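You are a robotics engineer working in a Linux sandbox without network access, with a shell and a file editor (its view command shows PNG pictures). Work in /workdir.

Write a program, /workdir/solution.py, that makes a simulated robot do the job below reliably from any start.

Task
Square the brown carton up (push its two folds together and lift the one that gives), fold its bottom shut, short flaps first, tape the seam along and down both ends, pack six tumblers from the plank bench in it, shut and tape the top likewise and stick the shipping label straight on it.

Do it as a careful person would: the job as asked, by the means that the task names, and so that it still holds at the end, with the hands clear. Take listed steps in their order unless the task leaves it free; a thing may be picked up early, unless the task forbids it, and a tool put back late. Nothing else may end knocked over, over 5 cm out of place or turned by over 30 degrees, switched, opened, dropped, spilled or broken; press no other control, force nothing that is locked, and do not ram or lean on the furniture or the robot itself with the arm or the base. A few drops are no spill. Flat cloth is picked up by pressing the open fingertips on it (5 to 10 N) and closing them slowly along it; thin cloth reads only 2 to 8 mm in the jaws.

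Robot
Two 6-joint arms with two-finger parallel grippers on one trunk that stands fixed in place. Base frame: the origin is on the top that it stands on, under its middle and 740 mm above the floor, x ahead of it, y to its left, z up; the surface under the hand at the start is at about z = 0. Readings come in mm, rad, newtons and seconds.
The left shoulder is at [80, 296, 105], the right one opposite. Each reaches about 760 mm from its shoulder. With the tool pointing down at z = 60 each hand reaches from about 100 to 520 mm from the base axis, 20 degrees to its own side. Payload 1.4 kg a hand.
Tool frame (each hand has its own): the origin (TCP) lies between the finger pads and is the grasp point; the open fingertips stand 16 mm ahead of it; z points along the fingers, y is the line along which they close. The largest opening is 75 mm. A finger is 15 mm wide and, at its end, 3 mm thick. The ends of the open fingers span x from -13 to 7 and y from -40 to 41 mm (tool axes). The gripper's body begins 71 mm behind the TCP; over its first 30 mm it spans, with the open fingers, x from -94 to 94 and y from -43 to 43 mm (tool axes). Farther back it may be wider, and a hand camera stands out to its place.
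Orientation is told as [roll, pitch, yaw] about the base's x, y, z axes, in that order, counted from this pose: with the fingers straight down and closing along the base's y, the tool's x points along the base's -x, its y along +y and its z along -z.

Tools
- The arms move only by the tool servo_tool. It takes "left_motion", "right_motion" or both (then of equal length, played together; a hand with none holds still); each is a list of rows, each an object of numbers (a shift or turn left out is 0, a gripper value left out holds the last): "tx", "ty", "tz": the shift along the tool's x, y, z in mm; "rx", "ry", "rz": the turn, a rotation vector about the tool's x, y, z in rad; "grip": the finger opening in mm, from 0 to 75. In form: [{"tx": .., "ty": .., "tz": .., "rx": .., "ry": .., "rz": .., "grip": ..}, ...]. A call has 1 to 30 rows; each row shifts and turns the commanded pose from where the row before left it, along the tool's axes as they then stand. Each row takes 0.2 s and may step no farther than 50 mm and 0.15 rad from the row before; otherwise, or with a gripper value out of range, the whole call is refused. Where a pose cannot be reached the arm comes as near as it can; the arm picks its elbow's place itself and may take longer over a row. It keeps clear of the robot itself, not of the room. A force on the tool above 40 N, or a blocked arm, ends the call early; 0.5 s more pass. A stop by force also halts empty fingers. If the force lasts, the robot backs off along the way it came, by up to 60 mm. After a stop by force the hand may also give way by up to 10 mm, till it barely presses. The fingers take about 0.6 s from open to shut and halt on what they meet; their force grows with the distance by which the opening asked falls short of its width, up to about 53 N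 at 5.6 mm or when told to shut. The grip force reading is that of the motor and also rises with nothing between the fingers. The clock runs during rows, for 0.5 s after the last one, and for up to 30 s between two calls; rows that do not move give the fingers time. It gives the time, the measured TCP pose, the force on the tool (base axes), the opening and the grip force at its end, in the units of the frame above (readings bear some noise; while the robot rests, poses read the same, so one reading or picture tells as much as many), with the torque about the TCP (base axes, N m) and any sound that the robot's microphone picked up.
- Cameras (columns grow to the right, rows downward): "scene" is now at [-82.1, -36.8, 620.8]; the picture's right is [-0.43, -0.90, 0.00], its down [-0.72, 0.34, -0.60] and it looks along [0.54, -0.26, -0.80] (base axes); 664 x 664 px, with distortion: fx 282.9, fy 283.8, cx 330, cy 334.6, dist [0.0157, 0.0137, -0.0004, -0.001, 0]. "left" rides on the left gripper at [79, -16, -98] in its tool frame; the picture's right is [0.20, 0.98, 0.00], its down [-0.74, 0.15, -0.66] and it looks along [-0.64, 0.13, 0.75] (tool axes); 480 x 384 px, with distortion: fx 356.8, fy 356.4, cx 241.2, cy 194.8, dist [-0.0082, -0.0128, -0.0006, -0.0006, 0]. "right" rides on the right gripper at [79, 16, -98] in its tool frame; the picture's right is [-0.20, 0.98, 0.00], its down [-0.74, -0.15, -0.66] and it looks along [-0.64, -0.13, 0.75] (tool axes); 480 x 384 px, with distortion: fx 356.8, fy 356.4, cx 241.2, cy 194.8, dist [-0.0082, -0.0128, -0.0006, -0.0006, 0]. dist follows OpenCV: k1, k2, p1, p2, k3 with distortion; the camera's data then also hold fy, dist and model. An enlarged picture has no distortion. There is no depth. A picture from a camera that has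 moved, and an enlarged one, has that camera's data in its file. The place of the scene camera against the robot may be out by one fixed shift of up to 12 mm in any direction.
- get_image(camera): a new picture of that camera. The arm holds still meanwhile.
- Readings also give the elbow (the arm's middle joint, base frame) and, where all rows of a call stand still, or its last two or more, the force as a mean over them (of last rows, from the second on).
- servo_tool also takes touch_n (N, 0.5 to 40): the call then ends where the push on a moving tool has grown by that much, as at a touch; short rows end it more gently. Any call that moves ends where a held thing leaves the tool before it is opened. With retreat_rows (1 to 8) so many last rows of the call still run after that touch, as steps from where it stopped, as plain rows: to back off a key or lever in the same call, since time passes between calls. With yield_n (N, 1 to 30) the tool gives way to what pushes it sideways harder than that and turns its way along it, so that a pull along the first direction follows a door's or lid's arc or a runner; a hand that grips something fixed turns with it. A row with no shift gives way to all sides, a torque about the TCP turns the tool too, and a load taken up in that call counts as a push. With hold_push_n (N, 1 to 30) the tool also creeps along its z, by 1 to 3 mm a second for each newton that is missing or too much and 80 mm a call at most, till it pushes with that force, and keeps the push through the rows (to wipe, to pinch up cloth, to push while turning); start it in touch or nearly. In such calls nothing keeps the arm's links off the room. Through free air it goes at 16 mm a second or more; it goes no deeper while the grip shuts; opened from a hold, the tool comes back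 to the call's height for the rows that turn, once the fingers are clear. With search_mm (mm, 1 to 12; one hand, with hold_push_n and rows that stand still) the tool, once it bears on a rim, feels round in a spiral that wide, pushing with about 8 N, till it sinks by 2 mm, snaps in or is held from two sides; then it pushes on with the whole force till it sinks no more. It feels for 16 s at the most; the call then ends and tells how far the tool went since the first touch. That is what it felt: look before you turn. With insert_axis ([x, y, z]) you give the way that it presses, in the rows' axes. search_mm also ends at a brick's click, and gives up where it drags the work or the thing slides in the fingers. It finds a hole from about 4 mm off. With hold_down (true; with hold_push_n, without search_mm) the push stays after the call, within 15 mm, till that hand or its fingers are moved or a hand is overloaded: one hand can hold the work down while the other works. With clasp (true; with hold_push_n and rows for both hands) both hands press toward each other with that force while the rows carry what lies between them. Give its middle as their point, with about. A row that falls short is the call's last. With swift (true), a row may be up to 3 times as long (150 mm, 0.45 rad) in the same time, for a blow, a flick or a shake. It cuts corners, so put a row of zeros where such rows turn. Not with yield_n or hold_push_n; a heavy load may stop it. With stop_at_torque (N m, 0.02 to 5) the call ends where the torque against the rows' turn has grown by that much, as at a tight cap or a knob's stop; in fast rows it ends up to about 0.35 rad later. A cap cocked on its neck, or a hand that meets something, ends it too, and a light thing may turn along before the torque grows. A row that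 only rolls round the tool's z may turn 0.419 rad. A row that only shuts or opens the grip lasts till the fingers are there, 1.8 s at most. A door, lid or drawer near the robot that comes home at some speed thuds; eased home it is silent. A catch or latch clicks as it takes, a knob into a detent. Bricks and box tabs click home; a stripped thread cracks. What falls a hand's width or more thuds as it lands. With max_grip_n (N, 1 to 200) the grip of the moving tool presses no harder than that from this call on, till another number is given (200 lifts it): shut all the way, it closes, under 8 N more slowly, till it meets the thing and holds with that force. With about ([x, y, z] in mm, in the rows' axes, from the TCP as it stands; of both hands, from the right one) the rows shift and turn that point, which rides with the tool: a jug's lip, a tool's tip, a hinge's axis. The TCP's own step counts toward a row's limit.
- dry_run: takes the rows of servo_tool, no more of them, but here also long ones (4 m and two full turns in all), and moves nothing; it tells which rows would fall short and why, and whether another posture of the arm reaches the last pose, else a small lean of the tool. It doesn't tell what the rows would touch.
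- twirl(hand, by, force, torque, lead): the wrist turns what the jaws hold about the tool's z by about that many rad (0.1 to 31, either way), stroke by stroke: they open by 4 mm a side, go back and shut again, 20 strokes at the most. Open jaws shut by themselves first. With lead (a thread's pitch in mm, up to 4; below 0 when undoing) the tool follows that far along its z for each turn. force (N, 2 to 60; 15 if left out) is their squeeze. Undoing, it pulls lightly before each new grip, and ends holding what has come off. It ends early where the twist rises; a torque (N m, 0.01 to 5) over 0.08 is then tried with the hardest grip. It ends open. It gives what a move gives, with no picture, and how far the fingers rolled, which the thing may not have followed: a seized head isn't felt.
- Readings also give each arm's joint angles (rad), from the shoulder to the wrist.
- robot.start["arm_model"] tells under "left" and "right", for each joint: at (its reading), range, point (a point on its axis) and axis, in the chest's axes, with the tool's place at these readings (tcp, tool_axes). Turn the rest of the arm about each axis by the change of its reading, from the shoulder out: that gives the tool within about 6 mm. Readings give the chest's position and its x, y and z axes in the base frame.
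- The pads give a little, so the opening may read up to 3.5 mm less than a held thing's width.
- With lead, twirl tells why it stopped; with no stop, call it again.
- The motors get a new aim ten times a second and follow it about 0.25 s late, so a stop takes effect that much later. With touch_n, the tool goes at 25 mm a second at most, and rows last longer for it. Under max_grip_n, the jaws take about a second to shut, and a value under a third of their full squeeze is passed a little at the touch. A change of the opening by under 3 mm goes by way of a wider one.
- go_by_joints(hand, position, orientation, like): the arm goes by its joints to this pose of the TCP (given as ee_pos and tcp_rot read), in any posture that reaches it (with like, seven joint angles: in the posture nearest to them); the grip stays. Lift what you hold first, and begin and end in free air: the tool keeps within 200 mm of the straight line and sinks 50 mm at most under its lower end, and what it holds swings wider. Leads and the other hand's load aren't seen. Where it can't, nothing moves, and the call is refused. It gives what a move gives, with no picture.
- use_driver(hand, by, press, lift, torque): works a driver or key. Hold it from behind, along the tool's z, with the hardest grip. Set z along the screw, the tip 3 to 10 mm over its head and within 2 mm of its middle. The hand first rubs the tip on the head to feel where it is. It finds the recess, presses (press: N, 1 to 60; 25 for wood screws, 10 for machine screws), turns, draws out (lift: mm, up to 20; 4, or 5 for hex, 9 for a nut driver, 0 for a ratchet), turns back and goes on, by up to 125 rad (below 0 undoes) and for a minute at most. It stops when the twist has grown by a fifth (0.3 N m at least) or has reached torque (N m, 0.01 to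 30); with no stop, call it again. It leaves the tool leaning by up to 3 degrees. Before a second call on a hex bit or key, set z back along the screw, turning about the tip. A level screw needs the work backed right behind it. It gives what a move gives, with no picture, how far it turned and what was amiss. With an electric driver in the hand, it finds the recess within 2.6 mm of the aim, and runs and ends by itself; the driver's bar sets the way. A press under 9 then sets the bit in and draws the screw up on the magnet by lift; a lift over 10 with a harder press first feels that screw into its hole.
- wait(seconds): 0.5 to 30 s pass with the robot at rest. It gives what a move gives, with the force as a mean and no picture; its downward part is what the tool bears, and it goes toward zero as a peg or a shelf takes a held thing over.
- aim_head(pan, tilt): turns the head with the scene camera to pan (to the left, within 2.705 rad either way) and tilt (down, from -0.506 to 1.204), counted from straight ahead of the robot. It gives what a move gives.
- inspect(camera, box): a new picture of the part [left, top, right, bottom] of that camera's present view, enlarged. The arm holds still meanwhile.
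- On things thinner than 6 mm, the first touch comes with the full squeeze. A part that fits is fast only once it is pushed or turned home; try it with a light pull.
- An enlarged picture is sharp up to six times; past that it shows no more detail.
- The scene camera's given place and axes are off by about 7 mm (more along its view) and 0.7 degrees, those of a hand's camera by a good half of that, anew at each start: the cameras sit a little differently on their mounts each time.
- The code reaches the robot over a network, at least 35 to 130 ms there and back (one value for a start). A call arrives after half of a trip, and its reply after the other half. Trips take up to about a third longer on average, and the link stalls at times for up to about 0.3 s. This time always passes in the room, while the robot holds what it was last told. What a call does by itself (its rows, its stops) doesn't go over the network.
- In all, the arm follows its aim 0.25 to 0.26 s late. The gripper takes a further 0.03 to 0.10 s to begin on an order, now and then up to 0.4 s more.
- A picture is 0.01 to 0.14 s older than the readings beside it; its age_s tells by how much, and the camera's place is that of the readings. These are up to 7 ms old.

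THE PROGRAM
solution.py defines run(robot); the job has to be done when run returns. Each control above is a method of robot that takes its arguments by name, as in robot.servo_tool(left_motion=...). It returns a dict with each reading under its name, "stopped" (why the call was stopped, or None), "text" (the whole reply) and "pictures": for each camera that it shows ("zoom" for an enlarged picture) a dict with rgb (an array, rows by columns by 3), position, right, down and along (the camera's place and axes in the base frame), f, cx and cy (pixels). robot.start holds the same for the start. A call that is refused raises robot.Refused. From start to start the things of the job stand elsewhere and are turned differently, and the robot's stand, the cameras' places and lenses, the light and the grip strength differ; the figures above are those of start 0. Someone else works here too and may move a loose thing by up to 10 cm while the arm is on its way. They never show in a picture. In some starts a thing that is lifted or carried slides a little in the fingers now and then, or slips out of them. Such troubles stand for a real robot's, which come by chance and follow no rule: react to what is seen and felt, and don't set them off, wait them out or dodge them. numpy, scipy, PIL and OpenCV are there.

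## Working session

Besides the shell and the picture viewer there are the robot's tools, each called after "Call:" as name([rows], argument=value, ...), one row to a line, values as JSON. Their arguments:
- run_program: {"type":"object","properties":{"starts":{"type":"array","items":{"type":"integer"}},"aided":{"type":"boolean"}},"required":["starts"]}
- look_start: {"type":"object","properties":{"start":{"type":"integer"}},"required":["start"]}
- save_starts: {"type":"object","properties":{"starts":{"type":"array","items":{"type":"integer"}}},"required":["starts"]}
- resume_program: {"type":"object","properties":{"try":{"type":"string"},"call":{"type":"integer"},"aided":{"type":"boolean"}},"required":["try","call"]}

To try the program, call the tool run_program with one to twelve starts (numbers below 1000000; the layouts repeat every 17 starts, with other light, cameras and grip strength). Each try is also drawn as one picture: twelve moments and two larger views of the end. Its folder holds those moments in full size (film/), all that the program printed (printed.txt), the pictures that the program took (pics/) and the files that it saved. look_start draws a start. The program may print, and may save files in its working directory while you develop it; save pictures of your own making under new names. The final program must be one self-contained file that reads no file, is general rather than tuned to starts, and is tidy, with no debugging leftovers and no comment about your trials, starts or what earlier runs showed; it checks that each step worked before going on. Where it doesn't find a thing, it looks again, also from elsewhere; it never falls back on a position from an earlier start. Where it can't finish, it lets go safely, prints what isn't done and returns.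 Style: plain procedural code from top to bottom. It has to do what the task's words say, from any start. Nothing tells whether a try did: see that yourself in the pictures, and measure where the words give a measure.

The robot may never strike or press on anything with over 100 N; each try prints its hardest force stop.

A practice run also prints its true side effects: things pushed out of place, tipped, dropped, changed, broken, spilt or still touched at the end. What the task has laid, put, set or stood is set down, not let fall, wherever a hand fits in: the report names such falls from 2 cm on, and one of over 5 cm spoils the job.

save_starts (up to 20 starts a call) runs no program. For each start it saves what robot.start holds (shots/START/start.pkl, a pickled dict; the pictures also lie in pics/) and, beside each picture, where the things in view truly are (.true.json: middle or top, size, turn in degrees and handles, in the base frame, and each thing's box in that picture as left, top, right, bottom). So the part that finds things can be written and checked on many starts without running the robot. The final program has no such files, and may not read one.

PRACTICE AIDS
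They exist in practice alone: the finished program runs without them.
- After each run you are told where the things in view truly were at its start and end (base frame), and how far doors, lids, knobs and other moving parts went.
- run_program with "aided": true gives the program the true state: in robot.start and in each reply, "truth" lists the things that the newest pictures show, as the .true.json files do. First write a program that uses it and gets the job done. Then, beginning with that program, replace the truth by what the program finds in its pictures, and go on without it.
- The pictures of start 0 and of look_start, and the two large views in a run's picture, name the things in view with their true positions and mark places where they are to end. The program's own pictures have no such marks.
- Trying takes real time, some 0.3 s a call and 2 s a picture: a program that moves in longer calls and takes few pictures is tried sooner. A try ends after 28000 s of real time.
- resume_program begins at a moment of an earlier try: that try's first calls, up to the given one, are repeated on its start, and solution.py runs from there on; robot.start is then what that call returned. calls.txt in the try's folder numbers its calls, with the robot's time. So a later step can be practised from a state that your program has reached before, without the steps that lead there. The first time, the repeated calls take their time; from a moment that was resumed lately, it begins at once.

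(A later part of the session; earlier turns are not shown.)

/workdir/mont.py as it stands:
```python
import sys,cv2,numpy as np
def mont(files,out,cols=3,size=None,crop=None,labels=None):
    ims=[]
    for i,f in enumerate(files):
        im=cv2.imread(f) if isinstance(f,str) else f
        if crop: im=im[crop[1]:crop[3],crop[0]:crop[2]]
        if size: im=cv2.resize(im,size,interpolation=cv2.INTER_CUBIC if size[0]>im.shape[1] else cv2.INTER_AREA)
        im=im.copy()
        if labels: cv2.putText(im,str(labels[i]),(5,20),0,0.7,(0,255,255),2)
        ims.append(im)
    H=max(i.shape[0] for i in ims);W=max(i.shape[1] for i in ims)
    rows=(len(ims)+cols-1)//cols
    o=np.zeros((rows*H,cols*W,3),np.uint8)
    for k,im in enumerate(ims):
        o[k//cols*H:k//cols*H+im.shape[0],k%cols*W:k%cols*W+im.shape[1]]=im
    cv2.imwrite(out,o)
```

```bash
cd /workdir; cat src/i_turn.py src/j_flaps.py src/k_tape.py
```

```text
# ---------------------------------------------------------------- squaring the carton and turning it over

SQUARING_SITE, STANDING_SITE, SITE = place(192, -22, -90), place(195, -5, -90), place(192, -40, 10)


def flat_route():
    """The frames through which the flat carton is dragged to its site, clear of what stands on the bench."""
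    outline = pieces_of(loop(rectangle(-170, 170, -115, 115, 6)))[:, 0]
    boxes = [STATE['solids'][name] for name in ('feeder', 'leaflet', 'gun', 'handle')]
    start, best = STATE['carton'], (-np.inf, None)
    half_way = between(start, SQUARING_SITE, 0.5)
    detours = sorted(itertools.product((0, -25, -50, -80, -110), (0, -60, -120), (0, 12, -12, 24)), key=lambda d: np.abs(d).sum())
    for dx, dy, turn in detours:
        frames = frames_along([start, shifted(half_way, (dx, dy, 0)) @ place(0, 0, turn), SQUARING_SITE], 35)
        best = max(best, (min(22, sweep_room(frames, outline, boxes)) - 1e-3 * len(frames), frames), key=lambda option: option[0])
        if best[0] > 21:
            break
    print('route', best[0], len(best[1]))  # DEV
    return best[1]


def wedge(azimuth, tilt, up):
    """Tilted fingers, one above the other."""
    return tool_axes(leaning(azimuth, tilt)[:, 2], up * Z)


def square_carton():
    """The left fingertips stop one fold. A right fingertip pushes the other toward it, lifts it and swings it well past
    upright, since the card springs back. The fold gives only if it is pushed at the crease between its two layers."""
    sheet, point = STATE['carton'] @ place(0, 0, 90), vec(2, -37.5, 16)
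    onward = sheet[:3, 1]

    def stop(z, push=0, down=0):
        return pushing('left', sheet @ fingers_at((0, 180, z), wedge(-1.15, 0.65, -1)), -push * onward - down * Z)

    def lifter(spot, push=0, up=0):
        return pushing('right', sheet @ fingers_at((0, *spot), wedge(1.43, 0.42, 1), point), push * onward + up * Z, point)

    def tip():
        return tip_in(sheet, 'right', point)[1:]

    def span():
        return np.linalg.norm(tip() - tip_in(sheet, 'left')[1:])

    def along_arc(*stations):
        return [lifter(fold + (140 - 140 * np.cos(np.radians(angle)), 140 * np.sin(np.radians(angle)) - 5), push, up)
                for angle, push, up in stations]

    travel({'left': 0, 'right': 75}, left=stop(60), right=lifter((-185, 60)))
    confirm_carton()
    move(step=15, left=stop(22), right=lifter((-185, 22)))
    left_level, level = feel_down('left', stop(0)), feel_down('right', lifter((-185, 0)), point)
    for height in (8.2, 9.6, 7.2, 8.4, 10.8):
        move(step=3, left=stop(left_level, 0, 5), right=lifter((-185, level + 3)))
        move(step=5, right=[lifter((-162, level + 3)), lifter((-156, level + 3), 2)])
        fold, flat_span, lead = vec(tip()[0], level + height), span(), np.zeros(2)
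        if not 326 < flat_span < 345:
            raise Trouble('the fingertips have missed the folds')
        move(step=4, right=lifter(fold - (12, 2)))
        for short in (5, 4, 3):
            move(step=3, right=lifter(fold + lead - (short, 0)))
            lead += 0.8 * (fold - (short, 0) - tip())
        move(step=4, right=lifter(fold + lead, 3, 0.7))
        print('   fold', height, round(flat_span), (tip() - fold).round(1))  # DEV
        if tip()[0] < fold[0] + 4:
            fold = tip()
            move(step=8, left=stop(left_level, 5, 5), right=along_arc((2, 5, 0.7), (3, 8, 0.7), (8, 10, 0.7), (8, 15, 0.7)))
            if span() > flat_span - 12:
                move(step=8, left=stop(left_level, 4, 5), right=along_arc((16, 14, 0.5), (26, 11, 0), (40, 8, 0)))
                print('   span', round(span() - flat_span), (tip() - fold).round())  # DEV
                if span() < flat_span - 12:
                    break
                move(step=8, left=stop(left_level, 0, 5), right=along_arc((26, 6, 0.5), (12, 5, 0.5), (3, 3, 0.5)))
        move(step=8, left=stop(left_level, 0, 5), right=[lifter((-165, tip()[1] + 1)), lifter((-185, level + 10))])
    else:
        raise Trouble('the fold does not give')
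    move(step=8, left=stop(left_level, 1, 5), right=along_arc((50, 7, 0), (62, 6.5, -1), (75, 6, -2), (90, 6, -4), (100, 4, -8)))
    print('   at 100', (tip() - fold).round())  # DEV
    move(left=[shifted(stop(30), sheet[:3, :3] @ (25, 25, 0)), shifted(stop(90), sheet[:3, :3] @ (50, 45, 0))])
    swing(left=PARKED)
    move(step=8, right=along_arc((110, 2, -8), (120, 1, -8), (135, 2, -12)))
    print('   at 135', (tip() - fold).round())  # DEV
    pause(2)
    move(step=8, right=along_arc((120, 0, -4), (105, 0, -2), (90, 0, 0)) + [lifter((-90, 170))])


def clasp_path(hand, spots, turns, inward, opening):
    """Poses that keep both fingertips on a wall while it turns, with the hand leaning where the arm has most room."""
    outline = hand_points(hand, opening)
    knots = [0, len(spots) // 2, len(spots) - 1]
    options = []
    for first in np.linspace(0.25, 0.75, 11):
        best = [max((min(room(hand, on_wall(spots[k] - back * inward, inward, turns[k] - first * turns[-1], lean), outline)
                         for back in (-15, 12)), lean) for lean in np.radians([15, 22, 30, 37])) for k in knots]
        options.append((min(best)[0], first, [lean for _, lean in best]))
    margin, first, leans = max(options)
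    print('clasp', hand, round(margin), first, np.degrees(leans))  # DEV
    return [on_wall(spot, inward, turn - first * turns[-1], np.interp(k, knots, leans))
            for k, (spot, turn) in enumerate(zip(spots, turns))]


def roll_over(frame, half, goal):
    """Clasps the two walls that stand half from the middle along the frame's y, and tips the carton's top away from
    the robot by a quarter turn, with its middle ending over the goal."""
    def beside(hand, centre):
        return raised(hand, on_wall(centre - (half + 25) * inward[hand], inward[hand], 0 * Z, 0.6), 70)

    axis, carton = frame[:3, 1], STATE['carton']
    middle = apply(carton, STATE['shape']['height'] * Z)
    outline = apply(carton, carton_panels(**STATE['shape'])[0].reshape(-1, 3)) - middle
    shares = np.r_[0, np.linspace(0, 0.82, 8), 0.82, 1]
    lifts = np.r_[0, np.full(8, 18), 0, -3]
    centres = [vec(*(middle + share * (goal[:3, 3] - middle))[:2], lift - (outline @ turn_matrix(axis * np.pi / 2 * share)[2]).min())
               for share, lift in zip(shares, lifts)]
    turns = [axis * np.pi / 2 * min(share, 0.82) for share in shares]
    inward = {h: -SIDE[h] * axis for h in SIDE}
    across = [half * axis - (STATE['shape'] is TUBE) * ASKEW * turn_matrix(turn)[:, 2] for turn in turns]
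    paths = {h: clasp_path(h, centres + SIDE[h] * np.array(across), turns, inward[h], 30) for h in SIDE}
    travel({h: 30 for h in SIDE}, **{h: beside(h, centres[0]) for h in SIDE})
    confirm_carton()
    move(**{h: shifted(paths[h][0], -12 * inward[h]) for h in SIDE})
    pushes = np.r_[np.full(len(shares) - 1, 6), 3]
    held = {h: [pushing(h, T, push * inward[h] + 0.5 * Z) for T, push in zip(paths[h], pushes)] for h in SIDE}
    move(step=6, **{h: held[h][0] for h in SIDE})
    move(step=12, turn=0.07, **{h: held[h][1:] for h in SIDE})
    move(step=8, **{h: shifted(paths[h][-1], -12 * inward[h]) for h in SIDE})
    move(**{h: beside(h, centres[-1]) for h in SIDE})


def turn_by_flap(goal):
    """Holds an upright long flap of the standing carton and slides it round to the goal."""
    start, rim, options = STATE['carton'], 234, []
    for hand, side, along, tilt, roll, end in itertools.product(
            SIDE, (1, -1), (-70, 0, 70), (-0.7, -0.5, 0.5, 0.7), (0, np.pi), (goal, goal @ place(0, 0, 180))):
        grasp = pose((along, 72 * side, rim - 20), ry(tilt) @ rz(roll) @ TOOL_DOWN)
        clear = pose((along, 72 * side, rim + 20), ry(np.sign(tilt) * 1.0) @ rz(roll) @ TOOL_DOWN)
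        outline = hand_points(hand, 30)
        body = apply(grasp, outline[outline[:, 2] < -65])
        poses = [start @ clear, *(between(start, end, share) @ grasp for share in np.linspace(0, 1, 5)), end @ clear]
        if (body[np.abs(body[:, 0]) < 115, 2] > rim + 8).all() and min(reach_margin(hand, T) for T in poses) > 0:
            options.append((min(clearance(hand, T, outline, ['carton']) for T in poses), hand, poses))
    margin, hand, poses = max(options, key=lambda option: option[0], default=(-1, None, None))
    print('turn by flap', margin, hand)  # DEV
    if margin < 0:
        raise Trouble('no hand can turn the carton round')
    park(OTHER[hand])
    travel({hand: 36}, **{hand: poses[0]})
    move(step=15, **{hand: poses[1]})
    set_grip(hand, 0, max_grip_n=200)
    move(turn=0.08, **{hand: [shifted(T, 3 * Z) for T in poses[1:-1]] + [poses[-2]]})
    set_grip(hand, 36)
    move(**{hand: poses[-1]})
    note_carton(goal, STATE['shape'])
    park(hand)


# ---------------------------------------------------------------- flaps

def fold_flap_pair(frame, half, hinge, leans, yaw, opening, furthest):
    """Both hands at once fold the two upper flaps that stand half from the middle along the frame's y, and hold them
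    for a while. The fingers' lean from upright goes from the first value to the second as the flaps come level."""
    def at(hand, angle, push=0.0, off=0.0):
        inward, a = -SIDE[hand] * Y, np.radians(angle)
        along, normal = np.cos(a) * Z + np.sin(a) * inward, np.cos(a) * inward - np.sin(a) * Z
        R = leaning((yaw - np.pi / 2) * SIDE[hand], np.radians(np.interp(angle, (0, 90), leans)))
        tip = hinge * Z - half * inward + 53 * along - (2 + off) * normal
        return pushing(hand, frame @ fingers_at(tip, R), push * frame[:3, :3] @ normal)

    def go(*stations):
        move(step=10, **{h: [at(h, *station) for station in stations] for h in SIDE})
        print('   fold', stations[-1], *(tip_in(frame, h).round() for h in SIDE))  # DEV

    travel({h: opening for h in SIDE}, **{h: raised(h, at(h, 0, 0, 25), 40) for h in SIDE})
    confirm_carton()
    go((0, 0, 20), (0, 0, 5), (15, 1.5), (30, 3), (45, 4))
    go(*((angle, 4) for angle in np.linspace(60, furthest, 6)), (furthest, 7))
    pause(4)
    go(*((angle,) for angle in np.linspace(furthest - 15, furthest - 75, 5)))
    move(**{h: raised(h, shifted(aim(h), 35 * SIDE[h] * frame[:3, 1]), 40) for h in SIDE})
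    park('left', 'right')


def at_top_end(hand, carton, inward, z):
    """The fingertips at the hand's own end of the upright carton, measured from that short flap's hinge."""
    if hand == 'left':
        return carton @ fingers_at((102 - inward, 33, 91 + z), leaning(-np.pi / 2, 0.35))
    return carton @ fingers_at((inward - 102, 12, 91 + z), leaning(1.05, 0.9) @ rz(-1.0))


def crease_top_short_flaps(hands):
    """Each of these hands in turn folds its flap down onto the tumblers, while the other backs the carton's far end."""
    carton = STATE['carton']
    travel({h: 0 for h in SIDE}, **{h: raised(h, at_top_end(h, carton, -22, 46), 50) for h in SIDE})
    confirm_carton()
    move(step=15, **{h: at_top_end(h, carton, -22, 46) for h in SIDE})
    for hand in hands:
        stop, inward = OTHER[hand], -SIDE[hand] * carton[:3, 0]
        move(step=15, **{stop: at_top_end(stop, carton, -20, -12)})
        steer(stop, at_top_end(stop, carton, -3, -12), -1.5 * inward)
        lead = 0 * Z
        for depth, z in ((12, 48), (24, 48), (42, 40)):
            lead = steer(hand, at_top_end(hand, carton, depth, z), 4 * inward, lead)
            carton = carton @ pose((tip_in(carton, stop)[0] - 106 * SIDE[stop], 0, 0))
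        steer(hand, at_top_end(hand, carton, 48, 15), inward - 3 * Z)
        bear_down(hand, at_top_end(hand, carton, 42, -14), 6)
        move(step=15, **{stop: [at_top_end(stop, carton, -20, -12), at_top_end(stop, carton, -22, 46)]})
        pause(6)
        snap()  # DEV
        move(step=15, **{hand: [at_top_end(hand, carton, 40, 46), at_top_end(hand, carton, -22, 46)]})
    return carton


def hold_top_short_flaps():
    """Leaves one open finger of the left hand on each short flap."""
    carton = STATE['carton']

    def holder(x, z):
        return at_top_end('left', carton, 102 - x, z)

    move(grips={'left': 75}, left=holder(20, 55), right=at_top_end('right', carton, 38, 46))
    steer('right', at_top_end('right', carton, 38, -8), -3 * Z, within=3, rounds=3)
    lead = steer('left', holder(15, 8), -2 * Z, within=3)
    snap()  # DEV
    lead = steer('left', holder(0, -3), -2 * Z, lead, within=2, rounds=4)
    move(step=15, right=[at_top_end('right', carton, 34, 15), at_top_end('right', carton, -22, 46)])
    lead = steer('left', holder(0, -4), -4 * Z, lead, within=2.5)
    move(left=shifted(pushing('left', holder(0, -4), -4 * Z - 2.5 * carton[:3, 1]), lead))
    snap()  # DEV


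def long_flap_poses(hand, carton, other):
    """Poses for the closed fingers on a long flap: beside it, along its fold, and off it again."""
    spots = ((-25, 90), (-25, 60), (-10, 60), (18, 56), (38, 46), (43, 20), (42, 2), (35, 40), (10, 75))
    side = SIDE[hand]
    turns = (rz(yaw * side) @ leaning(-side * np.pi / 2, lean) @ rz(-side * roll)
             for lean in (1.05, 0.85, 1.2) for yaw in (0.4, 0, 0.7) for roll in (1.5, 1.0, 0))
    margin, poses = roomiest(hand, ([carton @ fingers_at((0, side * (72 - inward), 95 + z), R) for inward, z in spots[:5]]
                                    for R in turns), ignore=['carton'], other=other)
    print('long flap', hand, margin)  # DEV
    return [fingers_at(apply(carton, (0, side * (72 - inward), 95 + z)), poses[0][:3, :3]) for inward, z in spots]


def fold_top_long_flaps():
    """The right long flap takes the short ones over from the left hand, which then folds the other."""
    carton, poses = STATE['carton'], {}
    for hand in ('right', 'left'):
        inward = -SIDE[hand] * carton[:3, 1]
        way = poses[hand] = long_flap_poses(hand, carton, arm_at(OTHER[hand]))
        travel({hand: 0}, **{hand: way[0]})
        move(step=15, **{hand: way[1:3]})
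        lead = steer(hand, way[3], 4.5 * inward - 2 * Z)
        snap()  # DEV
        steer(hand, way[4], 3 * inward - 3 * Z, lead)
        snap()  # DEV
        if hand == 'right':
            move(step=15, left=[shifted(where('left'), 25 * Z), raised('left', shifted(where('left'), 12 * inward), 125)])
            snap()  # DEV
        steer(hand, way[5], inward - 4 * Z)
        bear_down(hand, way[6], 10)
        snap()  # DEV
    pause(6)
    move(step=15, **{h: poses[h][7:] for h in SIDE})
    snap()  # DEV


# ---------------------------------------------------------------- taping

PALM_PUSH = 15.0
GUN_GRIP = pose((25, 0, -2), np.diag([1.0, -1, -1]) @ ry(0.17))
GUN_OUTLINE = np.vstack([ring_of(radius, centre + z * Z, count) for z in (-26, 26)
                         for centre, radius, count in ((ROLL, ROLL_RADIUS, 10), (ROLLER, 12, 4), (vec(219, -9, 0), 3, 1))]
                        + [(u, 0, z) for u in (-64, 0) for z in (-16, 16)])
GUN_PARTS = ('gun', 'handle')


def gun_grasp_room(gun):
    grasp = gun @ GUN_GRIP
    return roomiest('right', [[grasp, raised('right', grasp, 100)]], 62, GUN_PARTS)[0]


def confirm_gun():
    """Finds the gun's handle in the right hand's camera, close to where it was."""
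    gun = STATE['gun']
    seen, _ = fit_gun(view := look('right'), gun)
    values, inside = sample(view, apply(seen, level_grid(-50, 45, -5, 5, 4, 14)), tones(view))
    red = np.mean(values[inside][:, 2] > 0.55) if inside.any() else 0
    offset = apply(inverse(gun) @ seen, GUN_GRIP[:3, 3]) - GUN_GRIP[:3, 3]
    print('confirm gun', round(red, 2), offset.round(1), np.degrees(apart(seen, gun)[1]).round(1))  # DEV
    if red < 0.6 or np.linalg.norm(offset) > 14 or apart(seen, gun)[1] > 0.1:
        raise Trouble('the tape gun has been moved')
    return shifted(gun, gun[:3, :3] @ offset)


def drag_gun(goal):
    """Slides the gun, pressing on its roll, as far toward the goal as the arm reaches."""
    gun = STATE['gun']
    for share in (1, 0.97, 0.94, 0.9, 0.8, 0.6):
        frames = frames_along([gun, between(gun, goal, share)], 30)
        near = unit(apply(inverse(gun), (60, -300, 0)) * [1, 1, 0] - ROLL)
        margin, way = drag_poses(frames, [ROLL + 26 * Z + off * near for off in (0, 15, 28, 36)], 36, GUN_PARTS)
        print('drag gun', share, margin)  # DEV
        if margin > 3:
            drag(way, 36, 8, 3.6, lambda: None)
            note_gun(frames[-1])
            return see_gun()
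    raise Trouble('the tape gun is out of reach')


def draw_gun_near():
    """Slides the gun toward the robot till the hand can grip it from above."""
    grid, free = STATE['wood']
    for _ in range(3):
        gun = STATE['gun']
        if gun_grasp_room(gun) > 5:
            return
        boxes = [box for name, box in STATE['solids'].items() if name not in GUN_PARTS] + WORK_ZONE
        goals = (shifted(gun, shift) @ place(0, 0, turn) for turn in (0, -15, 15) for shift in patch(-480, 60, -150, 480, 30))
        goals = sorted((T for T in goals if 250 < base_distance('right', T[:3, 3]) < 410), key=lambda T: np.dot(apart(T, gun), (1, 150)))
        goal = next((T for T in goals if free.ravel()[np.linalg.norm(grid - apply(T, 60 * X), axis=2).argmin()] > 60
                     and sweep_room(frames_along([gun, T], 60), GUN_OUTLINE, boxes) > 20 and gun_grasp_room(T) > 15), None)
        if goal is None:
            break
        print('gun goal', goal[:2, 3], np.degrees(yaw_of(goal)))  # DEV
        drag_gun(goal)
    raise Trouble('the tape gun cannot be brought within reach')


def note_gun_grip(grip):
    STATE['gun grip'] = grip
    STATE['held']['right'] = apply(inverse(grip), GUN_OUTLINE)
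    STATE['load']['right'] = (3.6, apply(inverse(grip), (105, 10, 0)))


def take_gun():
    see_gun()
    draw_gun_near()
    travel({'right': 62}, right=raised('right', STATE['gun'] @ GUN_GRIP, 80))
    gun = confirm_gun()
    grasp = gun @ GUN_GRIP
    move(step=15, right=shifted(grasp, 30 * Z))
    steer('right', grasp, within=2.5)
    if not 17 < set_grip('right', 0, max_grip_n=200) < 27:
        set_grip('right', 62)
        raise Trouble('the fingers have missed the tape gun')
    held = inverse(gun) @ where('right')
    STATE['holding']['right'] = ('gun', gun, None)
    note_gun_grip(pose((held[0, 3], 0, held[2, 3]), np.diag([1.0, -1, -1]) @ ry(np.arcsin(held[0, 2]))))
    for part in GUN_PARTS:
        del STATE['solids'][part]
    move(step=15, right=[shifted(grasp, 30 * Z), raised('right', grasp, 100)])


def put_gun_down():
    gun = STATE['holding']['right'][1]
    spot = gun @ STATE['gun grip']
    travel(right=raised('right', spot, 100))
    move(step=15, right=shifted(spot, 25 * Z))
    lead = steer('right', shifted(spot, 10 * Z), within=3)
    move(step=5, right=shifted(spot, lead - 4 * Z))
    STATE['load']['right'] = (0, None)
    move(step=5, right=shifted(spot, lead))
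    let_go('right', 62)
    note_gun(gun)
    move(step=20, right=[shifted(spot, 30 * Z), raised('right', spot, 80)])


def true_up_gun():
    """Sees by the span of tape above the roller whether the gun has swung sideways in the fingers, and allows for it."""
    grip = STATE['gun grip']
    gun, sideways = where('right') @ inverse(grip), np.arange(-70, 70.1, 0.5)
    points = apply(gun, np.array([[(u, -44, z) for z in sideways] for u in range(200, 230, 6)]))
    shares = np.convolve(tape_shares(look_at(points), points).mean(0) - 0.5, np.ones(96) / 96, 'same')
    offset = sideways[shares > shares.max() - 0.01].mean()
    print('gun sideways', offset, shares.max().round(2))  # DEV
    if shares.max() < 0.2:
        raise Trouble('the tape gun is not in the hand as it should be')
    note_gun_grip(pose(grip[:3, 3], ry(offset / 190) @ grip[:3, :3]))


def gun_pose(carton, along, z, slope):
    """The gun with its roller that far along the seam toward the robot, its handle raised by slope (degrees)."""
    c, s = np.cos(np.radians(slope)), np.sin(np.radians(slope))
    return carton @ fingers_at((-along, 0, z), np.array([[c, s, 0], [0, 0, -1], [-s, c, 0]]), ROLLER) @ STATE['gun grip']


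def palm_spot(top, spots, opening):
    """The roomiest of these (x, y, lean, yaw) for laying the left hand's fingers on the carton, straight edges down."""
    ways = ([STATE['carton'] @ on_wall(vec(x, y, top + 4), rz(yaw) @ -Y, 0 * Z, lean)] for x, y, lean, yaw in spots)
    margin, way = roomiest('left', ways, opening, ['carton'], extra=lambda T: pushing_room('left', T, -PALM_PUSH * Z, opening))
    print('palm', margin)  # DEV
    return way[0]


def tape_seam(shut, depth):
    """The left hand holds the flaps shut; the gun rolls up the far end, along the seam and down the near end, that deep
    on both. Tells whether it laid one unbroken strip and cut it off."""
    top, forward, sideways = shut['height'] + 47.5, STATE['carton'][:3, 0], STATE['carton'][:3, 1]
    offset = np.zeros(3)

    def roller():
        return apply(inverse(STATE['gun grip']), ROLLER)

    def roll(*stations):
        """Each station: along, height over the top, slope, and the pushes toward the robot and down."""
        carton = STATE['carton'] @ pose(offset)
        move(step=7, turn=0.06, right=[pushing('right', gun_pose(carton, along, top + z, slope), -onward * forward - down * Z, roller())
                                       for along, z, slope, onward, down in stations])
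        reached = tip_in(STATE['carton'], 'right', roller())
        offset[1] = np.clip(offset[1] - 0.6 * reached[1], -15, 15)
        print('   roll', stations[-1], (reached - top * Z).round(), gap('right'), STATE['reading'].get('heard') or '')  # DEV
        return str(STATE['reading'].get('heard'))

    def press(T, down, ahead=0, z=0, back=0):
        return pushing('left', shifted(T, z * Z + back * sideways), ahead * forward - down * Z, (7, 0, 0 if T is across else 16))

    across = palm_spot(top, [(-30, -31, 0.1 if top > 130 else 0.17, yaw) for yaw in (0, -0.15, 0.15)], 50)
    travel({'left': 50}, left=shifted(across, 75 * Z))
    confirm_carton()
    move(step=10, left=[press(across, 1, z=45), press(across, 1, z=22, back=12), press(across, 1, z=10, back=14),
                        press(across, 4, back=14), press(across, PALM_PUSH, back=14), press(across, PALM_PUSH, 2, back=14)])
    carton, support = fit_carton(carton_view(STATE['carton'], shut, 20), shut, STATE['carton'], 16, 0.08)
    DEV_CARTON(carton, support)  # DEV
    if support < 0.45:
        raise Trouble('the flaps do not lie shut under the hand')
    note_carton(carton, shut)
    beside = palm_spot(top, [(10, 55, lean, yaw) for yaw in (-0.5, -0.7, -0.3) for lean in (0.5, 0.65)], 10)
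    travel(right=gun_pose(carton, -130, top + 40, 88))
    true_up_gun()
    for push in (5.5, 7.5, None):
        if push is None:
            roll((-130, 40, 88, 0, 0))
            raise Trouble('the tape does not take on the far end')
        roll((-130, -depth, 88, 0, 0))
        heard = roll((-116, -depth, 88, 0, 0), (-116, -depth, 88, 1.5, -0.5), (-116, -depth, 88, 3, -1), (-116, -depth, 88, push, -1))
        heard += roll((-116, -25, 88, push, -0.5))
        middle = roll((-116, -4, 88, push, -0.5))
        if 'rip' in heard + middle:
            break
        roll((-130, -4, 88, 0, 0))
    middle += roll((-116, -4, 88, 1.5, 0))
    offset[0] = np.clip(tip_in(carton, 'right', roller())[0] - 115, -10, 10)
    middle += roll((-116, 8, 88, 1.5, -1), (-108, 17, 88, 0.5, -1), (-92, 17, 88, 0, 0))
    middle += roll((-92, 12, 88, 0.5, 3), (-88, 12, 88, 0.5, 5.5))
    middle += roll((-48, 12, 88, 0.5, 5.5))
    snap()  # DEV
    offset[0] = 0
    move(step=12, left=[press(across, 2, back=14), press(across, 0, z=20)])
    move(step=12, grips={'left': 10}, left=[press(beside, 0, z=25), press(beside, 4), press(beside, PALM_PUSH)])
    for station in ((-10, 12, 70, 1, 5), (35, 12, 55, 1, 5), (70, 12, 42, 1, 5), (95, 12, 35, 1, 5)):
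        middle += roll(station)
    middle += roll((102, 12, 30, 1, 4.5), (112, 12, 30, 1, 1), (126, 8, 30, 0, 0), (126, -11, 30, 0, 0))
    move(left=press(beside, PALM_PUSH, -2))
    middle += roll((116, -11, 30, -3, 0), (116, -12, 30, -6, 0.5), (116, -25, 30, -6, 0.7))
    roll((116, -depth, 30, -6, 0.7))
    snap()  # DEV
    cut = any('snap' in roll((116, -depth, slope, -4, 0)) for slope in (42, 52, 62))
    roll((135, -depth, 50, 0, 0), (145, 30, 55, 0, 0))
    move(step=15, left=[press(beside, 2), press(beside, 0, z=60)])
    return cut and 'rip' in middle and 'snap' not in middle


def tape_shows():
    """Whether the last picture of the carton shows tape all along the seam and down the near end."""
    top = STATE['shape']['height'] + 48
    lines = ([(x, y, top) for x in range(-96, 97, 6) for y in (-12, 12)], [(-104, y, top - z) for z in range(6, 33, 4) for y in (-12, 12)])
    shares = [tape_shares(STATE['carton view'], apply(STATE['carton'], [line])).mean() for line in lines]
    print('tape shows', shares)  # DEV
    return shares[0] > 0.9 and shares[1] > 0.7
```

```bash
cd /workdir; cat src/l_label.py src/z_job.py; cat dev.py
```

```text
# ---------------------------------------------------------------- the label

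LABEL_SITES = [place(240, -60, 30), place(200, 40, 10), place(200, -40, -20), place(230, 40, 35), place(260, -100, 30),
               place(200, 40, -25), place(180, 100, 0), place(220, -120, 0), place(200, -120, 35)]
LABEL_OUTLINE = np.array([(x, y, z) for x, z in ((50, -18), (0, -5)) for y in (-38, 38)], float)


def pinch(azimuth, lean, up, back=0):
    """The fingers above and below the label's free end, in the label's frame."""
    return fingers_at(vec(-35, -20 * np.sin(azimuth), 0) - back * rz(azimuth) @ X, wedge(azimuth, np.pi / 2 - lean, up))


def laying_poses(spot, azimuth, up, pitch):
    """The label hangs steeply, touches down with its far end and is bent down along the spot."""
    x, z = 50 - 85 * np.cos(pitch + 0.08), 85 * np.sin(pitch + 0.08)
    return [spot @ pose((along, 0, height), ry(pitch)) @ pose(35 * X) @ pinch(azimuth, 0, up)
            for along, height in ((x, z + 40), (x, z + 10), (x, z - 2), (x - 10, z - 14), (x - 24, z - 32), (-28, 22))]


def dab_poses(hand, spot, alongs, other=None):
    """The roomiest way to press the fingertips on the label at these places along it: above each, then on it."""
    turns = (leaning(-SIDE[hand] * azimuth, tilt) @ rz(roll)
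             for tilt in (0.3, 0.5, 0.7) for azimuth in (0.9, 1.25, 0.5, 1.6) for roll in (0, 0.7, -0.7))
    return roomiest(hand, ([fingers_at(apply(spot, (x, 0, z)), R) for x in alongs for z in (35, 0)] for R in turns),
                    36, ['carton'], other, ample=12)


def label_plan():
    """The best way to pick the label and to lay it along the seam on one half of the carton, with the carton where it
    stands or at another site: its margin, the site, the hand, the poses for both and for the helping hand, the spot."""
    label, here, best = STATE['label'], STATE['carton'], (-np.inf,)
    for site in [here] + LABEL_SITES:
        note_carton(here, TOP_TAPED)
        limit = 14 if site is here else min(14, carton_clasp(site)[0] + 8, sweep_room(
            frames_along([here, site], 50), pieces_of(loop(rectangle(-104, 104, -74, 74, 73)))[:, 0],
            [box for name, box in STATE['solids'].items() if name != 'carton']))
        note_carton(site, TOP_TAPED)
        for hand, azimuth, up in itertools.product(('right', 'left'), np.radians([0, 25, -25, 50, -50, 75, -75]), (1, -1)):
            if best[0] >= limit:
                break
            ways = ([shifted(label @ pinch(azimuth, lean, up, 35), 50 * Z), label @ pinch(azimuth, lean, up, 35),
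                     label @ pinch(azimuth, lean, up), shifted(label @ pinch(azimuth, lean, up), 75 * Z)] for lean in (0.4, 0.5, 0.3))
            picking, pick = roomiest(hand, ways, 30, ['label', 'feeder'], ample=limit)
            for side, turn, pitch in itertools.product((-1, 1), (0, 180), (1.0, 1.15)):
                if picking <= best[0]:
                    break
                spot = site @ place(0, 26 * side, turn) @ pose(97 * Z)
                laying, lay = roomiest(hand, [laying_poses(spot, azimuth, up, pitch)], 0, ample=picking)
                if laying > best[0]:
                    helping, help_poses = dab_poses(OTHER[hand], spot, [32], arm_at(hand, lay[-1], 0))
                    if min(laying, helping + 2) > best[0]:
                        best = (min(laying, helping + 2), site, hand, pick, lay, help_poses, spot, azimuth, up)
        if best[0] >= 11:
            break
    note_carton(here, TOP_TAPED)
    print('label plan', round(best[0]), best[1][:2, 3], round(np.degrees(yaw_of(best[1]))), best[2], np.degrees(best[7]), best[8])  # DEV
    return best


def confirm_label():
    seen = label_near(STATE['label'])
    print('confirm label', seen is not None and apart(seen, STATE['label']))  # DEV
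    if seen is None or apart(seen, STATE['label'])[0] > 6:
        raise Trouble('the label has been moved')


def lay_label(hand, pick, lay, help_poses, azimuth, up):
    """Pinches the label off the feeder and lays it; the other hand pins it while the fingers slide off."""
    helper = OTHER[hand]
    park(helper)
    travel({hand: 30}, **{hand: pick[0]})
    confirm_label()
    lead = steer(hand, pick[1], within=2, step=15)
    steer(hand, pick[2], lead=lead, within=2)
    set_grip(hand, 0, max_grip_n=200)
    STATE['holding'][hand] = ('label', None, None)
    STATE['held'][hand] = apply(inverse(pinch(azimuth, 0, up)), LABEL_OUTLINE)
    move(step=6, **{hand: pick[3]})
    snap([STATE['label'][:3, 3] + s * vec(100, 100, 50) for s in (1, -1)])  # DEV
    STATE['labelled'] = True
    del STATE['solids']['label']
    travel(**{hand: lay[0]})
    lead = 0 * Z
    for T in lay[1:]:
        lead = steer(hand, T, lead=lead, within=2, step=6)
    STATE['held'][hand] = np.zeros((0, 3))
    travel({helper: 36}, **{helper: help_poses[0]})
    dab(helper, help_poses[1], 8)
    snap()  # DEV
    let_go(hand, 16)
    move(step=6, **{hand: aim(hand) @ pose(-50 * Z)})
    move(step=15, **{helper: help_poses[0], hand: raised(hand, aim(hand), 20)})
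    park('left', 'right')


def dab(hand, T, push):
    """Presses straight down at T, without a sideways slide."""
    lead = steer(hand, shifted(T, 14 * Z), within=2, axes=(1, 1, 0))
    move(step=6, **{hand: shifted(pushing(hand, T, -push * Z), lead)})


def smooth_label(spot):
    """Presses the label on from its middle to its ends."""
    plans = [(*dab_poses(h, spot, (0, 36, -20, -38)), h) for h in SIDE]
    _, poses, hand = max(plans, key=lambda plan: plan[0])
    travel({hand: 36}, **{hand: poses[0]})
    for above, T in zip(poses[::2], poses[1::2]):
        move(step=20, **{hand: above})
        dab(hand, T, 8)
        move(step=12, **{hand: above})
    park(hand)


# ---------------------------------------------------------------- the job, step by step
# Each step starts from what it sees, so that it can be taken up again after a mishap.

def make_room():
    """Moves the tumblers and, if it must be, the label feeder out of the way of the carton and the hands."""
    label, berth = STATE['label'], feeder_berth()
    zones = list(WORK_ZONE)
    if berth is not label:
        zones += [solid(T, (-50, 110), (-190, 190), (-75, 100)) for T in frames_along([label, berth], 40)]
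    note_label(berth)
    zones += [solid(T, (-180, 180), (-125, 125), (0, 100)) for T in flat_route()]
    note_label(label)
    clear_tumblers(zones)
    if berth is not label:
        slide_feeder(berth, confirm_label)
        see_label()
    see_tumblers()
    clear_tumblers(zones)


def fetch_carton():
    for _ in range(4):
        distance, angle = apart(STATE['carton'], SQUARING_SITE)
        if distance < 14 and angle < 0.09:
            return
        spots = [(x, y, 13) for y in (0, 30, -30) for x in (-60, 0, -100, 60)]
        margin, way = drag_poses(flat_route(), spots, 75, ['carton'])
        print('drag', round(distance), round(np.degrees(angle)), 'margin', margin)  # DEV
        if margin < 0:
            break
        drag(way, 75, 12, 1, confirm_carton)
        note_carton(SQUARING_SITE, FLAT)
        park('right')
        see_carton()
    raise Trouble('the flat carton cannot be brought between the arms')


def square_up():
    if STATE['shape'] is FLAT:
        fetch_carton()
        flat = STATE['carton']
        square_carton()
        note_carton(flat @ place(-70, 0, 0), TUBE)
        park('right')
        if see_carton((STATE['carton'], TUBE), (flat, FLAT)) is FLAT:
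            raise Trouble('the carton has not opened')


def tip_over(before, after, site, turn, half):
    """Rolls the carton from one shape into the next, unless it has that already."""
    if STATE['shape'] is before:
        bring_carton(site, 14)
        start = STATE['carton']
        goal = pose(site[:3, 3], start[:3, :3])
        roll_over(start @ place(0, 0, turn), half, goal)
        if see_carton((goal, after), (start, before)) is before:
            raise Trouble('the carton has not turned over')


def stand_bottom_up():
    tip_over(TUBE, STANDING, STANDING_SITE, 90, 104)


def fold_bottom_short_flaps():
    bring_carton(STANDING_SITE, 14)
    fold_flap_pair(STATE['carton'] @ place(0, 0, 90), 102, 158, (52, 30), 0, 20, 138)
    see_carton((STATE['carton'], HALF_FOLDED), (STATE['carton'], STANDING))
    if min(see_flaps(0, 1)) < 66:
        raise Trouble('a short bottom flap has not stayed down')


def fold_bottom_long_flaps():
    if apart(STATE['carton'], SITE)[1] > 0.6:
        turn_by_flap(SITE)
        see_carton()
    bring_carton(SITE)
    fold_flap_pair(STATE['carton'], 72, 162, (57, 57), 0.45, 0, 90)
    see_carton((STATE['carton'], BOTTOM_FOLDED), (STATE['carton'], HALF_FOLDED))
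    if min(see_flaps(2, 3)) < 35:
        raise Trouble('a long bottom flap has not stayed down')


def tape_shut(shut, depth):
    bring_carton(SITE)
    loose = STATE['shape']
    take_gun()
    whole = tape_seam(shut, depth)
    park('left')
    put_gun_down()
    park('right')
    if see_carton((STATE['carton'], shut), (STATE['carton'], loose)) is not shut or not tape_shows() or not whole:
        raise Trouble('the tape does not run unbroken along the seam and down both ends')


def tape_bottom():
    tape_shut(BOTTOM_TAPED, 52)


def turn_upright():
    tip_over(BOTTOM_TAPED, ON_END, SITE, 0, 74)
    tip_over(ON_END, UPRIGHT, SITE, 0, 74)
    bring_carton(SITE)
    park('left', 'right')


def pack():
    see_tumblers()
    for _ in range(20):
        if len(STATE['packed']) == 6:
            return
        pack_next()
    raise Trouble('not all tumblers are packed')


def fold_top_short_flaps():
    bring_carton(SITE)
    angles = see_flaps(0, 1)
    carton = crease_top_short_flaps([h for h, angle in zip(('left', 'right'), angles) if angle < 52])
    see_carton((carton, TOP_CREASED), (carton, UPRIGHT))
    if min(see_flaps(0, 1)) < 52:
        raise Trouble('a short top flap has not stayed down')


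def fold_top():
    travel({h: 0 for h in SIDE}, **{h: at_top_end(h, STATE['carton'], -22, 46) for h in SIDE})
    hold_top_short_flaps()
    fold_top_long_flaps()
    note_carton(STATE['carton'], TOP_FOLDED)
    park('left', 'right')
    see_carton((STATE['carton'], TOP_FOLDED), (STATE['carton'], TOP_CREASED))
    if min(see_flaps(2, 3)) < 38:
        raise Trouble('a long top flap has not stayed down')


def tape_top():
    tape_shut(TOP_TAPED, 43)


def return_gun():
    home = STATE['homes']['gun']
    for _ in range(4):
        see_gun()
        distance = max(np.linalg.norm(apply(STATE['gun'], p) - apply(home, p)) for p in (0 * X, ROLL))
        print('gun from home', distance, np.degrees(apart(STATE['gun'], home)[1]))  # DEV
        if distance < 35 and apart(STATE['gun'], home)[1] < 0.3:
            return
        drag_gun(home)
    raise Trouble('the tape gun is not back in its place')


def stick_label():
    if 'labelled' not in STATE:
        see_label()
        for _ in range(3):
            margin, site, hand, pick, lay, help_poses, spot, azimuth, up = label_plan()
            if site is STATE['carton']:
                break
            bring_carton(site)
        if margin < 0 or site is not STATE['carton']:
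            raise Trouble('the hands have no room to bring the label to the carton')
        STATE['label spot'] = inverse(site) @ spot
        lay_label(hand, pick, lay, help_poses, azimuth, up)
    see_carton()
    label, size = fit_label(STATE['carton view'], STATE['carton'] @ STATE['label spot'])
    if np.abs(size - (100, 76)).max() > 15:
        raise Trouble('the label does not lie on the carton')
    smooth_label(label)
    see_carton()
    label, size = fit_label(STATE['carton view'], label)
    print('label', (inverse(STATE['carton']) @ label)[:2, 3], np.degrees(yaw_of(inverse(STATE['carton']) @ label)), size)  # DEV
    if abs(np.sin(yaw_of(inverse(STATE['carton']) @ label))) > 0.14:
        print('The label is not quite straight.')


def return_feeder():
    label, home = STATE['label'], STATE['homes']['label']
    distance = apart(label, home)[0]
    if distance > 38:
        goal = between(label, home, 1 - 20 / distance)
        outline = apply(goal, FEEDER_OUTLINE[:-4])
        here = STATE['carton']
        for site in [here] + LABEL_SITES:
            note_carton(site, TOP_TAPED)
            if solid_distance(outline, STATE['solids']['carton']).min() > 10 and feeder_clasp(goal)[0] > 5:
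                break
        note_carton(here, TOP_TAPED)
        bring_carton(site)
        slide_feeder(goal, lambda: None)


def withdraw():
    """Sets down what the hands hold and takes them clear."""
    for hand in SIDE:
        name, spot, _ = STATE['holding'].get(hand, (None, None, None))
        if name and name != 'label' and gap(hand) < 10:
            let_go(hand, 62)
            name = None
        if name is None and gap(hand) < 10:
            set_grip(hand, 20)
        STATE['command'][hand] = read_pose(hand)
        STATE['astray'].add(hand)
        if np.abs(true_joints(hand, aim(hand)) - PARKED).max() > 0.2:
            move(step=15, **{hand: max((raised(hand, aim(hand), up) for up in (60, 30, 0)), key=lambda T: reach_margin(hand, T) > 0)})
        realign(hand)
    for hand, (name, spot, _) in list(STATE['holding'].items()):
        if OTHER[hand] not in STATE['holding']:
            park(OTHER[hand])
        if name == 'gun':
            put_gun_down()
        elif name != 'label':
            put_tumbler(hand, spot)
    park('left', 'right')


def look_again():
    """After a mishap: where the carton and the loose things are now."""
    if 'homes' in STATE:
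        if STATE['shape'] is FLAT:
            note_carton(search('carton', flat_carton_in), FLAT)
        else:
            see_carton()
        if len(STATE['packed']) < 6:
            see_tumblers()
        if 'labelled' not in STATE:
            see_label()


STEPS = [(calibrate, 'calibrating the arms'), (survey, 'finding the things'), (make_room, 'making room'),
         (square_up, 'squaring the carton up'), (stand_bottom_up, 'standing it bottom up'),
         (fold_bottom_short_flaps, 'folding the short bottom flaps'), (fold_bottom_long_flaps, 'folding the long bottom flaps'),
         (tape_bottom, 'taping the bottom'), (turn_upright, 'turning the carton upright'), (pack, 'packing the tumblers'),
         (fold_top_short_flaps, 'folding the short top flaps'), (fold_top, 'folding the long top flaps'),
         (tape_top, 'taping the top'), (return_gun, 'putting the tape gun back'), (stick_label, 'sticking the label on'),
         (return_feeder, 'putting the label feeder back')]


def see_through(step, words):
    """Does a step, and takes it up again a few times where it goes wrong. Tells whether it got done."""
    for tried in range(4):
        try:
            if tried:
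                withdraw()
                look_again()
            step()
            return True
        except (Trouble, STATE['robot'].Refused) as trouble:
            print('While %s: %s' % (words, trouble))
            DEV_TROUBLE(step, tried)  # DEV
    return False


def run(robot):
    begin(robot)
    for k, (step, words) in enumerate(STEPS):
        if not see_through(step, words):
            try:
                withdraw()
            except (Trouble, robot.Refused) as trouble:
                print('The hands are not clear: %s' % trouble)
            print('Not done: ' + ', '.join(words for _, words in STEPS[k:]) + '.')
            return
    print('The carton is packed, taped and labelled.')
# ---- development harness (never part of the final program)
import pickle, time, json, os, traceback, builtins, glob
np.set_printoptions(precision=2, suppress=True, linewidth=220)
DEV = {'calls': 0, 't0': time.time(), 'troubles': 0}
SHAPES = {n: globals()[n] for n in 'FLAT TUBE STANDING HALF_FOLDED BOTTOM_FOLDED BOTTOM_TAPED ON_END UPRIGHT TOP_CREASED TOP_FOLDED TOP_TAPED'.split()}
rad = np.radians
def print(*a, **k):
    with open('log.txt', 'a') as f: builtins.print('[%d]' % DEV['calls'], *a, file=f)
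    if a and isinstance(a[0], str) and a[0].startswith(('While', 'Not done', 'The ')): builtins.print('[%d]' % DEV['calls'], *a)
class Counted:
    def __init__(s, robot): s._r = robot; s.start = robot.start; s.Refused = robot.Refused
    def __getattr__(s, name):
        f = getattr(s._r, name)
        def g(**kw):
            DEV['calls'] += 1
            r = f(**kw)
            if name == 'servo_tool':
                with open('log.pkl', 'ab') as o: pickle.dump((DEV['calls'], dict(STATE['command']), {k: v for k, v in r.items() if k != 'pictures'}), o)
                if r.get('heard') and 'rip' not in str(r['heard']): print('   HEARD', r['heard'])
            return r
        return g
def DEV_VIEW(name, view):
    os.makedirs('views', exist_ok=True)
    pickle.dump({k: v for k, v in view.items() if k != 'rgb'} | {'name': name, 'truth': STATE.get('truth'), 'hands': {h: where(h) for h in SIDE}, 'gaps': {h: gap(h) for h in SIDE}, 'carton': STATE.get('carton')}, open('views/%03d.pkl' % DEV['calls'], 'wb'))
    view['call'] = DEV['calls']
    cv2.imwrite('views/%03d.png' % DEV['calls'], view['rgb'][..., ::-1], [cv2.IMWRITE_PNG_COMPRESSION, 1])
def shape_name(shape): return next((n for n, s in SHAPES.items() if s is shape), None)
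def mark(name):
    st = {k: v for k, v in STATE.items() if k not in ('robot', 'shape', 'truth')}
    for k in ('overview', 'carton view'):
        if st.get(k): st[k] = {a: b for a, b in st[k].items() if a not in ('tones', 'card')}
    st['reading'] = {k: v for k, v in st['reading'].items() if k != 'pictures'}
    st['shape name'] = shape_name(STATE.get('shape'))
    pickle.dump((st, DEV['calls']), open('mark_%s.pkl' % name, 'wb'))
    print('MARK', name, 'clock', STATE['reading']['clock'], 'real', round(time.time() - DEV['t0']), 'cpu', round(time.process_time()))
def restore(run, name):
    st, DEV['calls'] = pickle.load(open('/workdir/runs/%s/mark_%s.pkl' % (run, name), 'rb'))
    STATE.update(st)
    if st.get('shape name'): STATE['shape'] = SHAPES[st['shape name']]
def truth(*keys):
    return [t for t in (STATE.get('truth') or []) if any(k in t['name'] for k in keys)]
def angles():
    short = lambda n: ''.join({'back': 'K', 'bottom': 'b', 'top': 't', 'flap': '', 'wall': ''}.get(w, w[0].upper()) for w in n.split()[2:]) or 'C'
    if STATE.get('truth'): print('      ', ' '.join(sorted('%s=%s' % (short(t['name']), round(t['now']) if 'now' in t else (t.get('centre') or t.get('top'), t.get('yaw'), t.get('tilt'))) for t in truth('brown carton'))).replace('.0,', ',').replace(', ', ','))
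def DEV_CARTON(frame, supports):
    print('   carton', frame[:2, 3].round(), round(np.degrees(yaw_of(frame)), 1), np.round(supports, 2)); angles()
class Halt(Exception): pass
def DEV_TROUBLE(step, tried):
    DEV['troubles'] += 1; DEV['grave'] = DEV.get('grave', 0) + ('not where' not in str(__import__('sys').exc_info()[1]))
    print(''.join(traceback.format_exc().split('\n    ')[0:0]), [f.name for f in traceback.extract_tb(__import__('sys').exc_info()[2])][1:])
    mark('trouble%d' % DEV['troubles']); look('scene')
    if 'carton' in STATE: snap()
    if DEV['grave'] >= DEV.get('halt', 99) or DEV['troubles'] > 8: raise Halt()
def snap(points=None):
    if DEV.get('snaps', True):
        v = look_at(corners(STATE['carton'], (-130, 130), (-110, 110), (0, 230)) if points is None else points); angles(); return v
def from_mark(robot, marks):
    """restores the mark that matches the moment resumed; gives its name"""
    def miss(m):
        r = pickle.load(open('/workdir/runs/%s/mark_%s.pkl' % m, 'rb'))[0]['reading']
        return abs(r['clock'] - robot.start['clock']) / 300 + sum(np.abs(np.subtract(r[h + '_joint angles'], robot.start[h + '_joint angles'])).sum() for h in SIDE)
    m = min(marks, key=miss); restore(*m); builtins.print('resumed', m, DEV['calls']); print('resumed', m)
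    return m[1]
def job(first=None, last=None):
    names = [s.__name__ for s, _ in STEPS]
    for step, words in STEPS[names.index(first) + 1 if first else 0:names.index(last) + 1 if last else None]:
        if not see_through(step, words):
            builtins.print('FAILED at', step.__name__); withdraw(); return False
        mark(step.__name__)
    return True
def run(robot):
    begin(Counted(robot))
    try:
        experiment(robot)
    except Halt:
        builtins.print('halted')
    except Exception:
        print(traceback.format_exc()); builtins.print(traceback.format_exc()[-500:])
    mark('end'); builtins.print('calls', DEV['calls'], 'clock', round(STATE['reading']['clock']), 'real', round(time.time() - DEV['t0']))
def replay_state(run, call):
    """the arms' state after a call of an earlier run"""
    with open('/workdir/runs/%s/log.pkl' % run, 'rb') as f:
        while True:
            try: n, cmd, r = pickle.load(f)
            except EOFError: break
            if n > call: break
            STATE['command'] = cmd; STATE['reading'] = r
    DEV['calls'] = call; STATE['astray'] = set()
def felt(h, point=TIP):
    q = ik(h, read_pose(h))[0]; tau = (ik(h, STATE['command'][h])[0] - q) * STIFFNESS
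    w = 1 / np.array([1, 1, 1, .15, .15, .15])
    return np.linalg.lstsq((jacobian(h, q, point)[:3] * 1e-3).T * w[:, None], tau * w, rcond=None)[0]
say = builtins.print
```

```bash
cd /workdir; cat devlib.py | head -90; cat o; ls runs | tail -8
```

```text
import glob,pickle,sys
exec(''.join(open(f).read() for f in sorted(glob.glob('/workdir/src/*.py'))))
np.set_printoptions(precision=2,suppress=True,linewidth=220)
from mont import mont
def rundir(r): return sorted(glob.glob(f'/workdir/runs/{r}*'))[-1]
def loadview(run,n):
    d=rundir(run); v=pickle.load(open(f'{d}/views/{n:03d}.pkl','rb'))
    v['rgb']=cv2.imread(f'{d}/views/{n:03d}.png')[...,::-1].copy(); return v
def viewlist(run): return sorted(int(f.split('/')[-1][:-4]) for f in glob.glob(rundir(run)+'/views/*.pkl'))
def down(yaw=0, tilt=0, az=None):
    az = yaw if az is None else az
    return rz(az) @ ry(-tilt) @ rz(yaw - az) @ TOOL_DOWN
def logs(run):
    out=[]
    with open(rundir(run)+'/log.pkl','rb') as f:
        while True:
            try: out.append(pickle.load(f))
            except EOFError: return out
rad=np.radians
def blank(): STATE.update(sag=np.zeros(6), load={h:(0,None) for h in SIDE}, offset={h:np.zeros(6) for h in SIDE}, shift={h:np.zeros(3) for h in SIDE},held={h:np.zeros((0,3)) for h in SIDE},solids={})
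def dense(hand,g):
    P=hand_points(hand,g); ex=[]
    for s in (1,-1):
        prof=[(16,2,-4),(0,4.5,-19),(-15,7,-35),(-28,12,-48),(-42,18,-62),(-50,22,-77),(-58,27,-92),(-70,27,-92)]
        ex+=[(x,s*min(g/2+th,56),z) for z,th,x0 in prof for x in np.linspace(x0,7,6)]
        ex+=[(x,s*43,z) for z in (-75,-95) for x in np.linspace(-92,5,6)]
    return np.vstack([P,ex])
def forces(run,mark='end',lo=0,hi=9999,point=TIP):
    st,_=pickle.load(open(rundir(run)+'/mark_%s.pkl'%mark,'rb')); STATE.update(st)
    for n,cmd,r in logs(run):
        if not lo<=n<=hi: continue
        out=[]
        for h in SIDE:
            qc=ik(h,cmd[h])[0]; q=ik(h,read_pose(h,r))[0]; tau=(qc-q)*STIFFNESS
            J=jacobian(h,q,point)[:3]*1e-3; w=1/np.array([1,1,1,.15,.15,.15])
            F=np.linalg.lstsq(J.T*w[:,None],tau*w,rcond=None)[0]
            out.append('%s tip %s F %s'%(h[0],apply(to_true(h,read_pose(h,r)),point).round(),F.round(1)))
        print(n,' | '.join(out))
import json
def layout(n):
    out={}
    for f in glob.glob(f'/workdir/shots/{n}/pics/*.true.json'):
        d=json.load(open(f)); d=d if isinstance(d,list) else d.get('things',d)
        for t in d:
            p=t.get('centre') or t.get('top') or t.get('middle')
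            out[(t['name'],tuple(p))]=t
    return list(out.values())
def named(L,name): return [t for t in L if t['name']==name]
SURVEY=[0,1,2,3,4,6,7,9,10,12,14,16]
def sv(n,call): return loadview('059_start%d'%n if n!=1 else '059_start1/../059_start1',call)
def rundir(r):
    return '/workdir/runs/'+r if os.path.isdir('/workdir/runs/'+r) else sorted(glob.glob(f'/workdir/runs/{r}*'))[-1]
import os
def state(run,mark='end'): STATE.update(pickle.load(open(rundir(run)+'/mark_%s.pkl'%mark,'rb'))[0])
def all_truth(run):
    out={}
    for c in viewlist(run):
        v=pickle.load(open(f'{rundir(run)}/views/{c:03d}.pkl','rb'))
        for t in v['truth'] or []: out[(t['name'],tuple(t.get('centre') or t.get('top') or t.get('middle')))]=t
    return list(out.values())
DEV_SCORES=[]
def survey(n):
    r='059_start%d'%n; state(r); V={c:loadview(r,c) for c in viewlist(r) if c>50 or c<9}
    for c,v in V.items():
        if c<9: v['T']=v['T']@STATE['scene_fix']
    STATE['bench hue']={'scene':bench_hue([V[51]])}
    return V,all_truth(r)
def err(T,t,dyaw=0,local=(0,0,0)):
    C=pose((*t['centre'][:2],0),rz(rad(t['yaw']+dyaw)))@pose(local); E=inverse(C)@T
    return np.round([E[0,3],E[1,3],np.degrees(yaw_of(E))],1)
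def draw(view,pieces,col=(255,0,0)):
    im=view.setdefault('drawn',view['rgb'].copy())
    for a,b in project(view,pieces): cv2.line(im,tuple(np.int32(a*8)),tuple(np.int32(b*8)),col,1,cv2.LINE_AA,3)
    return im[...,::-1]
def overlay(run,n):
    v=loadview(run,n)
    for h in SIDE:
        T=v['hands'][h]; g=v['gaps'][h]
        for s in (1,-1):
            P=apply(T,[(x,s*g/2,z) for x,z in ((7,-60),(7,16),(-4,16),(-62,-42))])
            draw(v,np.stack([P[:-1],P[1:]],1),(0,255,0))
    return v['drawn'][...,::-1]
#!/bin/bash
# ./o RUN [first call] [last call]
d=$(ls -d /workdir/runs/$1* | tail -1); echo $d
awk -F'[][]' -v a=${2:-0} -v b=${3:-99999} '$2+0>=a && $2+0<=b' $d/log.txt | sed -E 's/ (K|L|R|Kb|Fb|Lb|Rb)=(8[7-9]|9[0-3])//g; s/,None//g; s/ +/ /g; s/\. / /g; s/\.\]/]/g; s/\[ /[/g' | grep -v -E "${HIDE:-^xxx}" | cut -c1-${W:-200}
064_start0
065_start0
066_start0
067_start0
068_start0
069_start0
070_start0
071_start0
```

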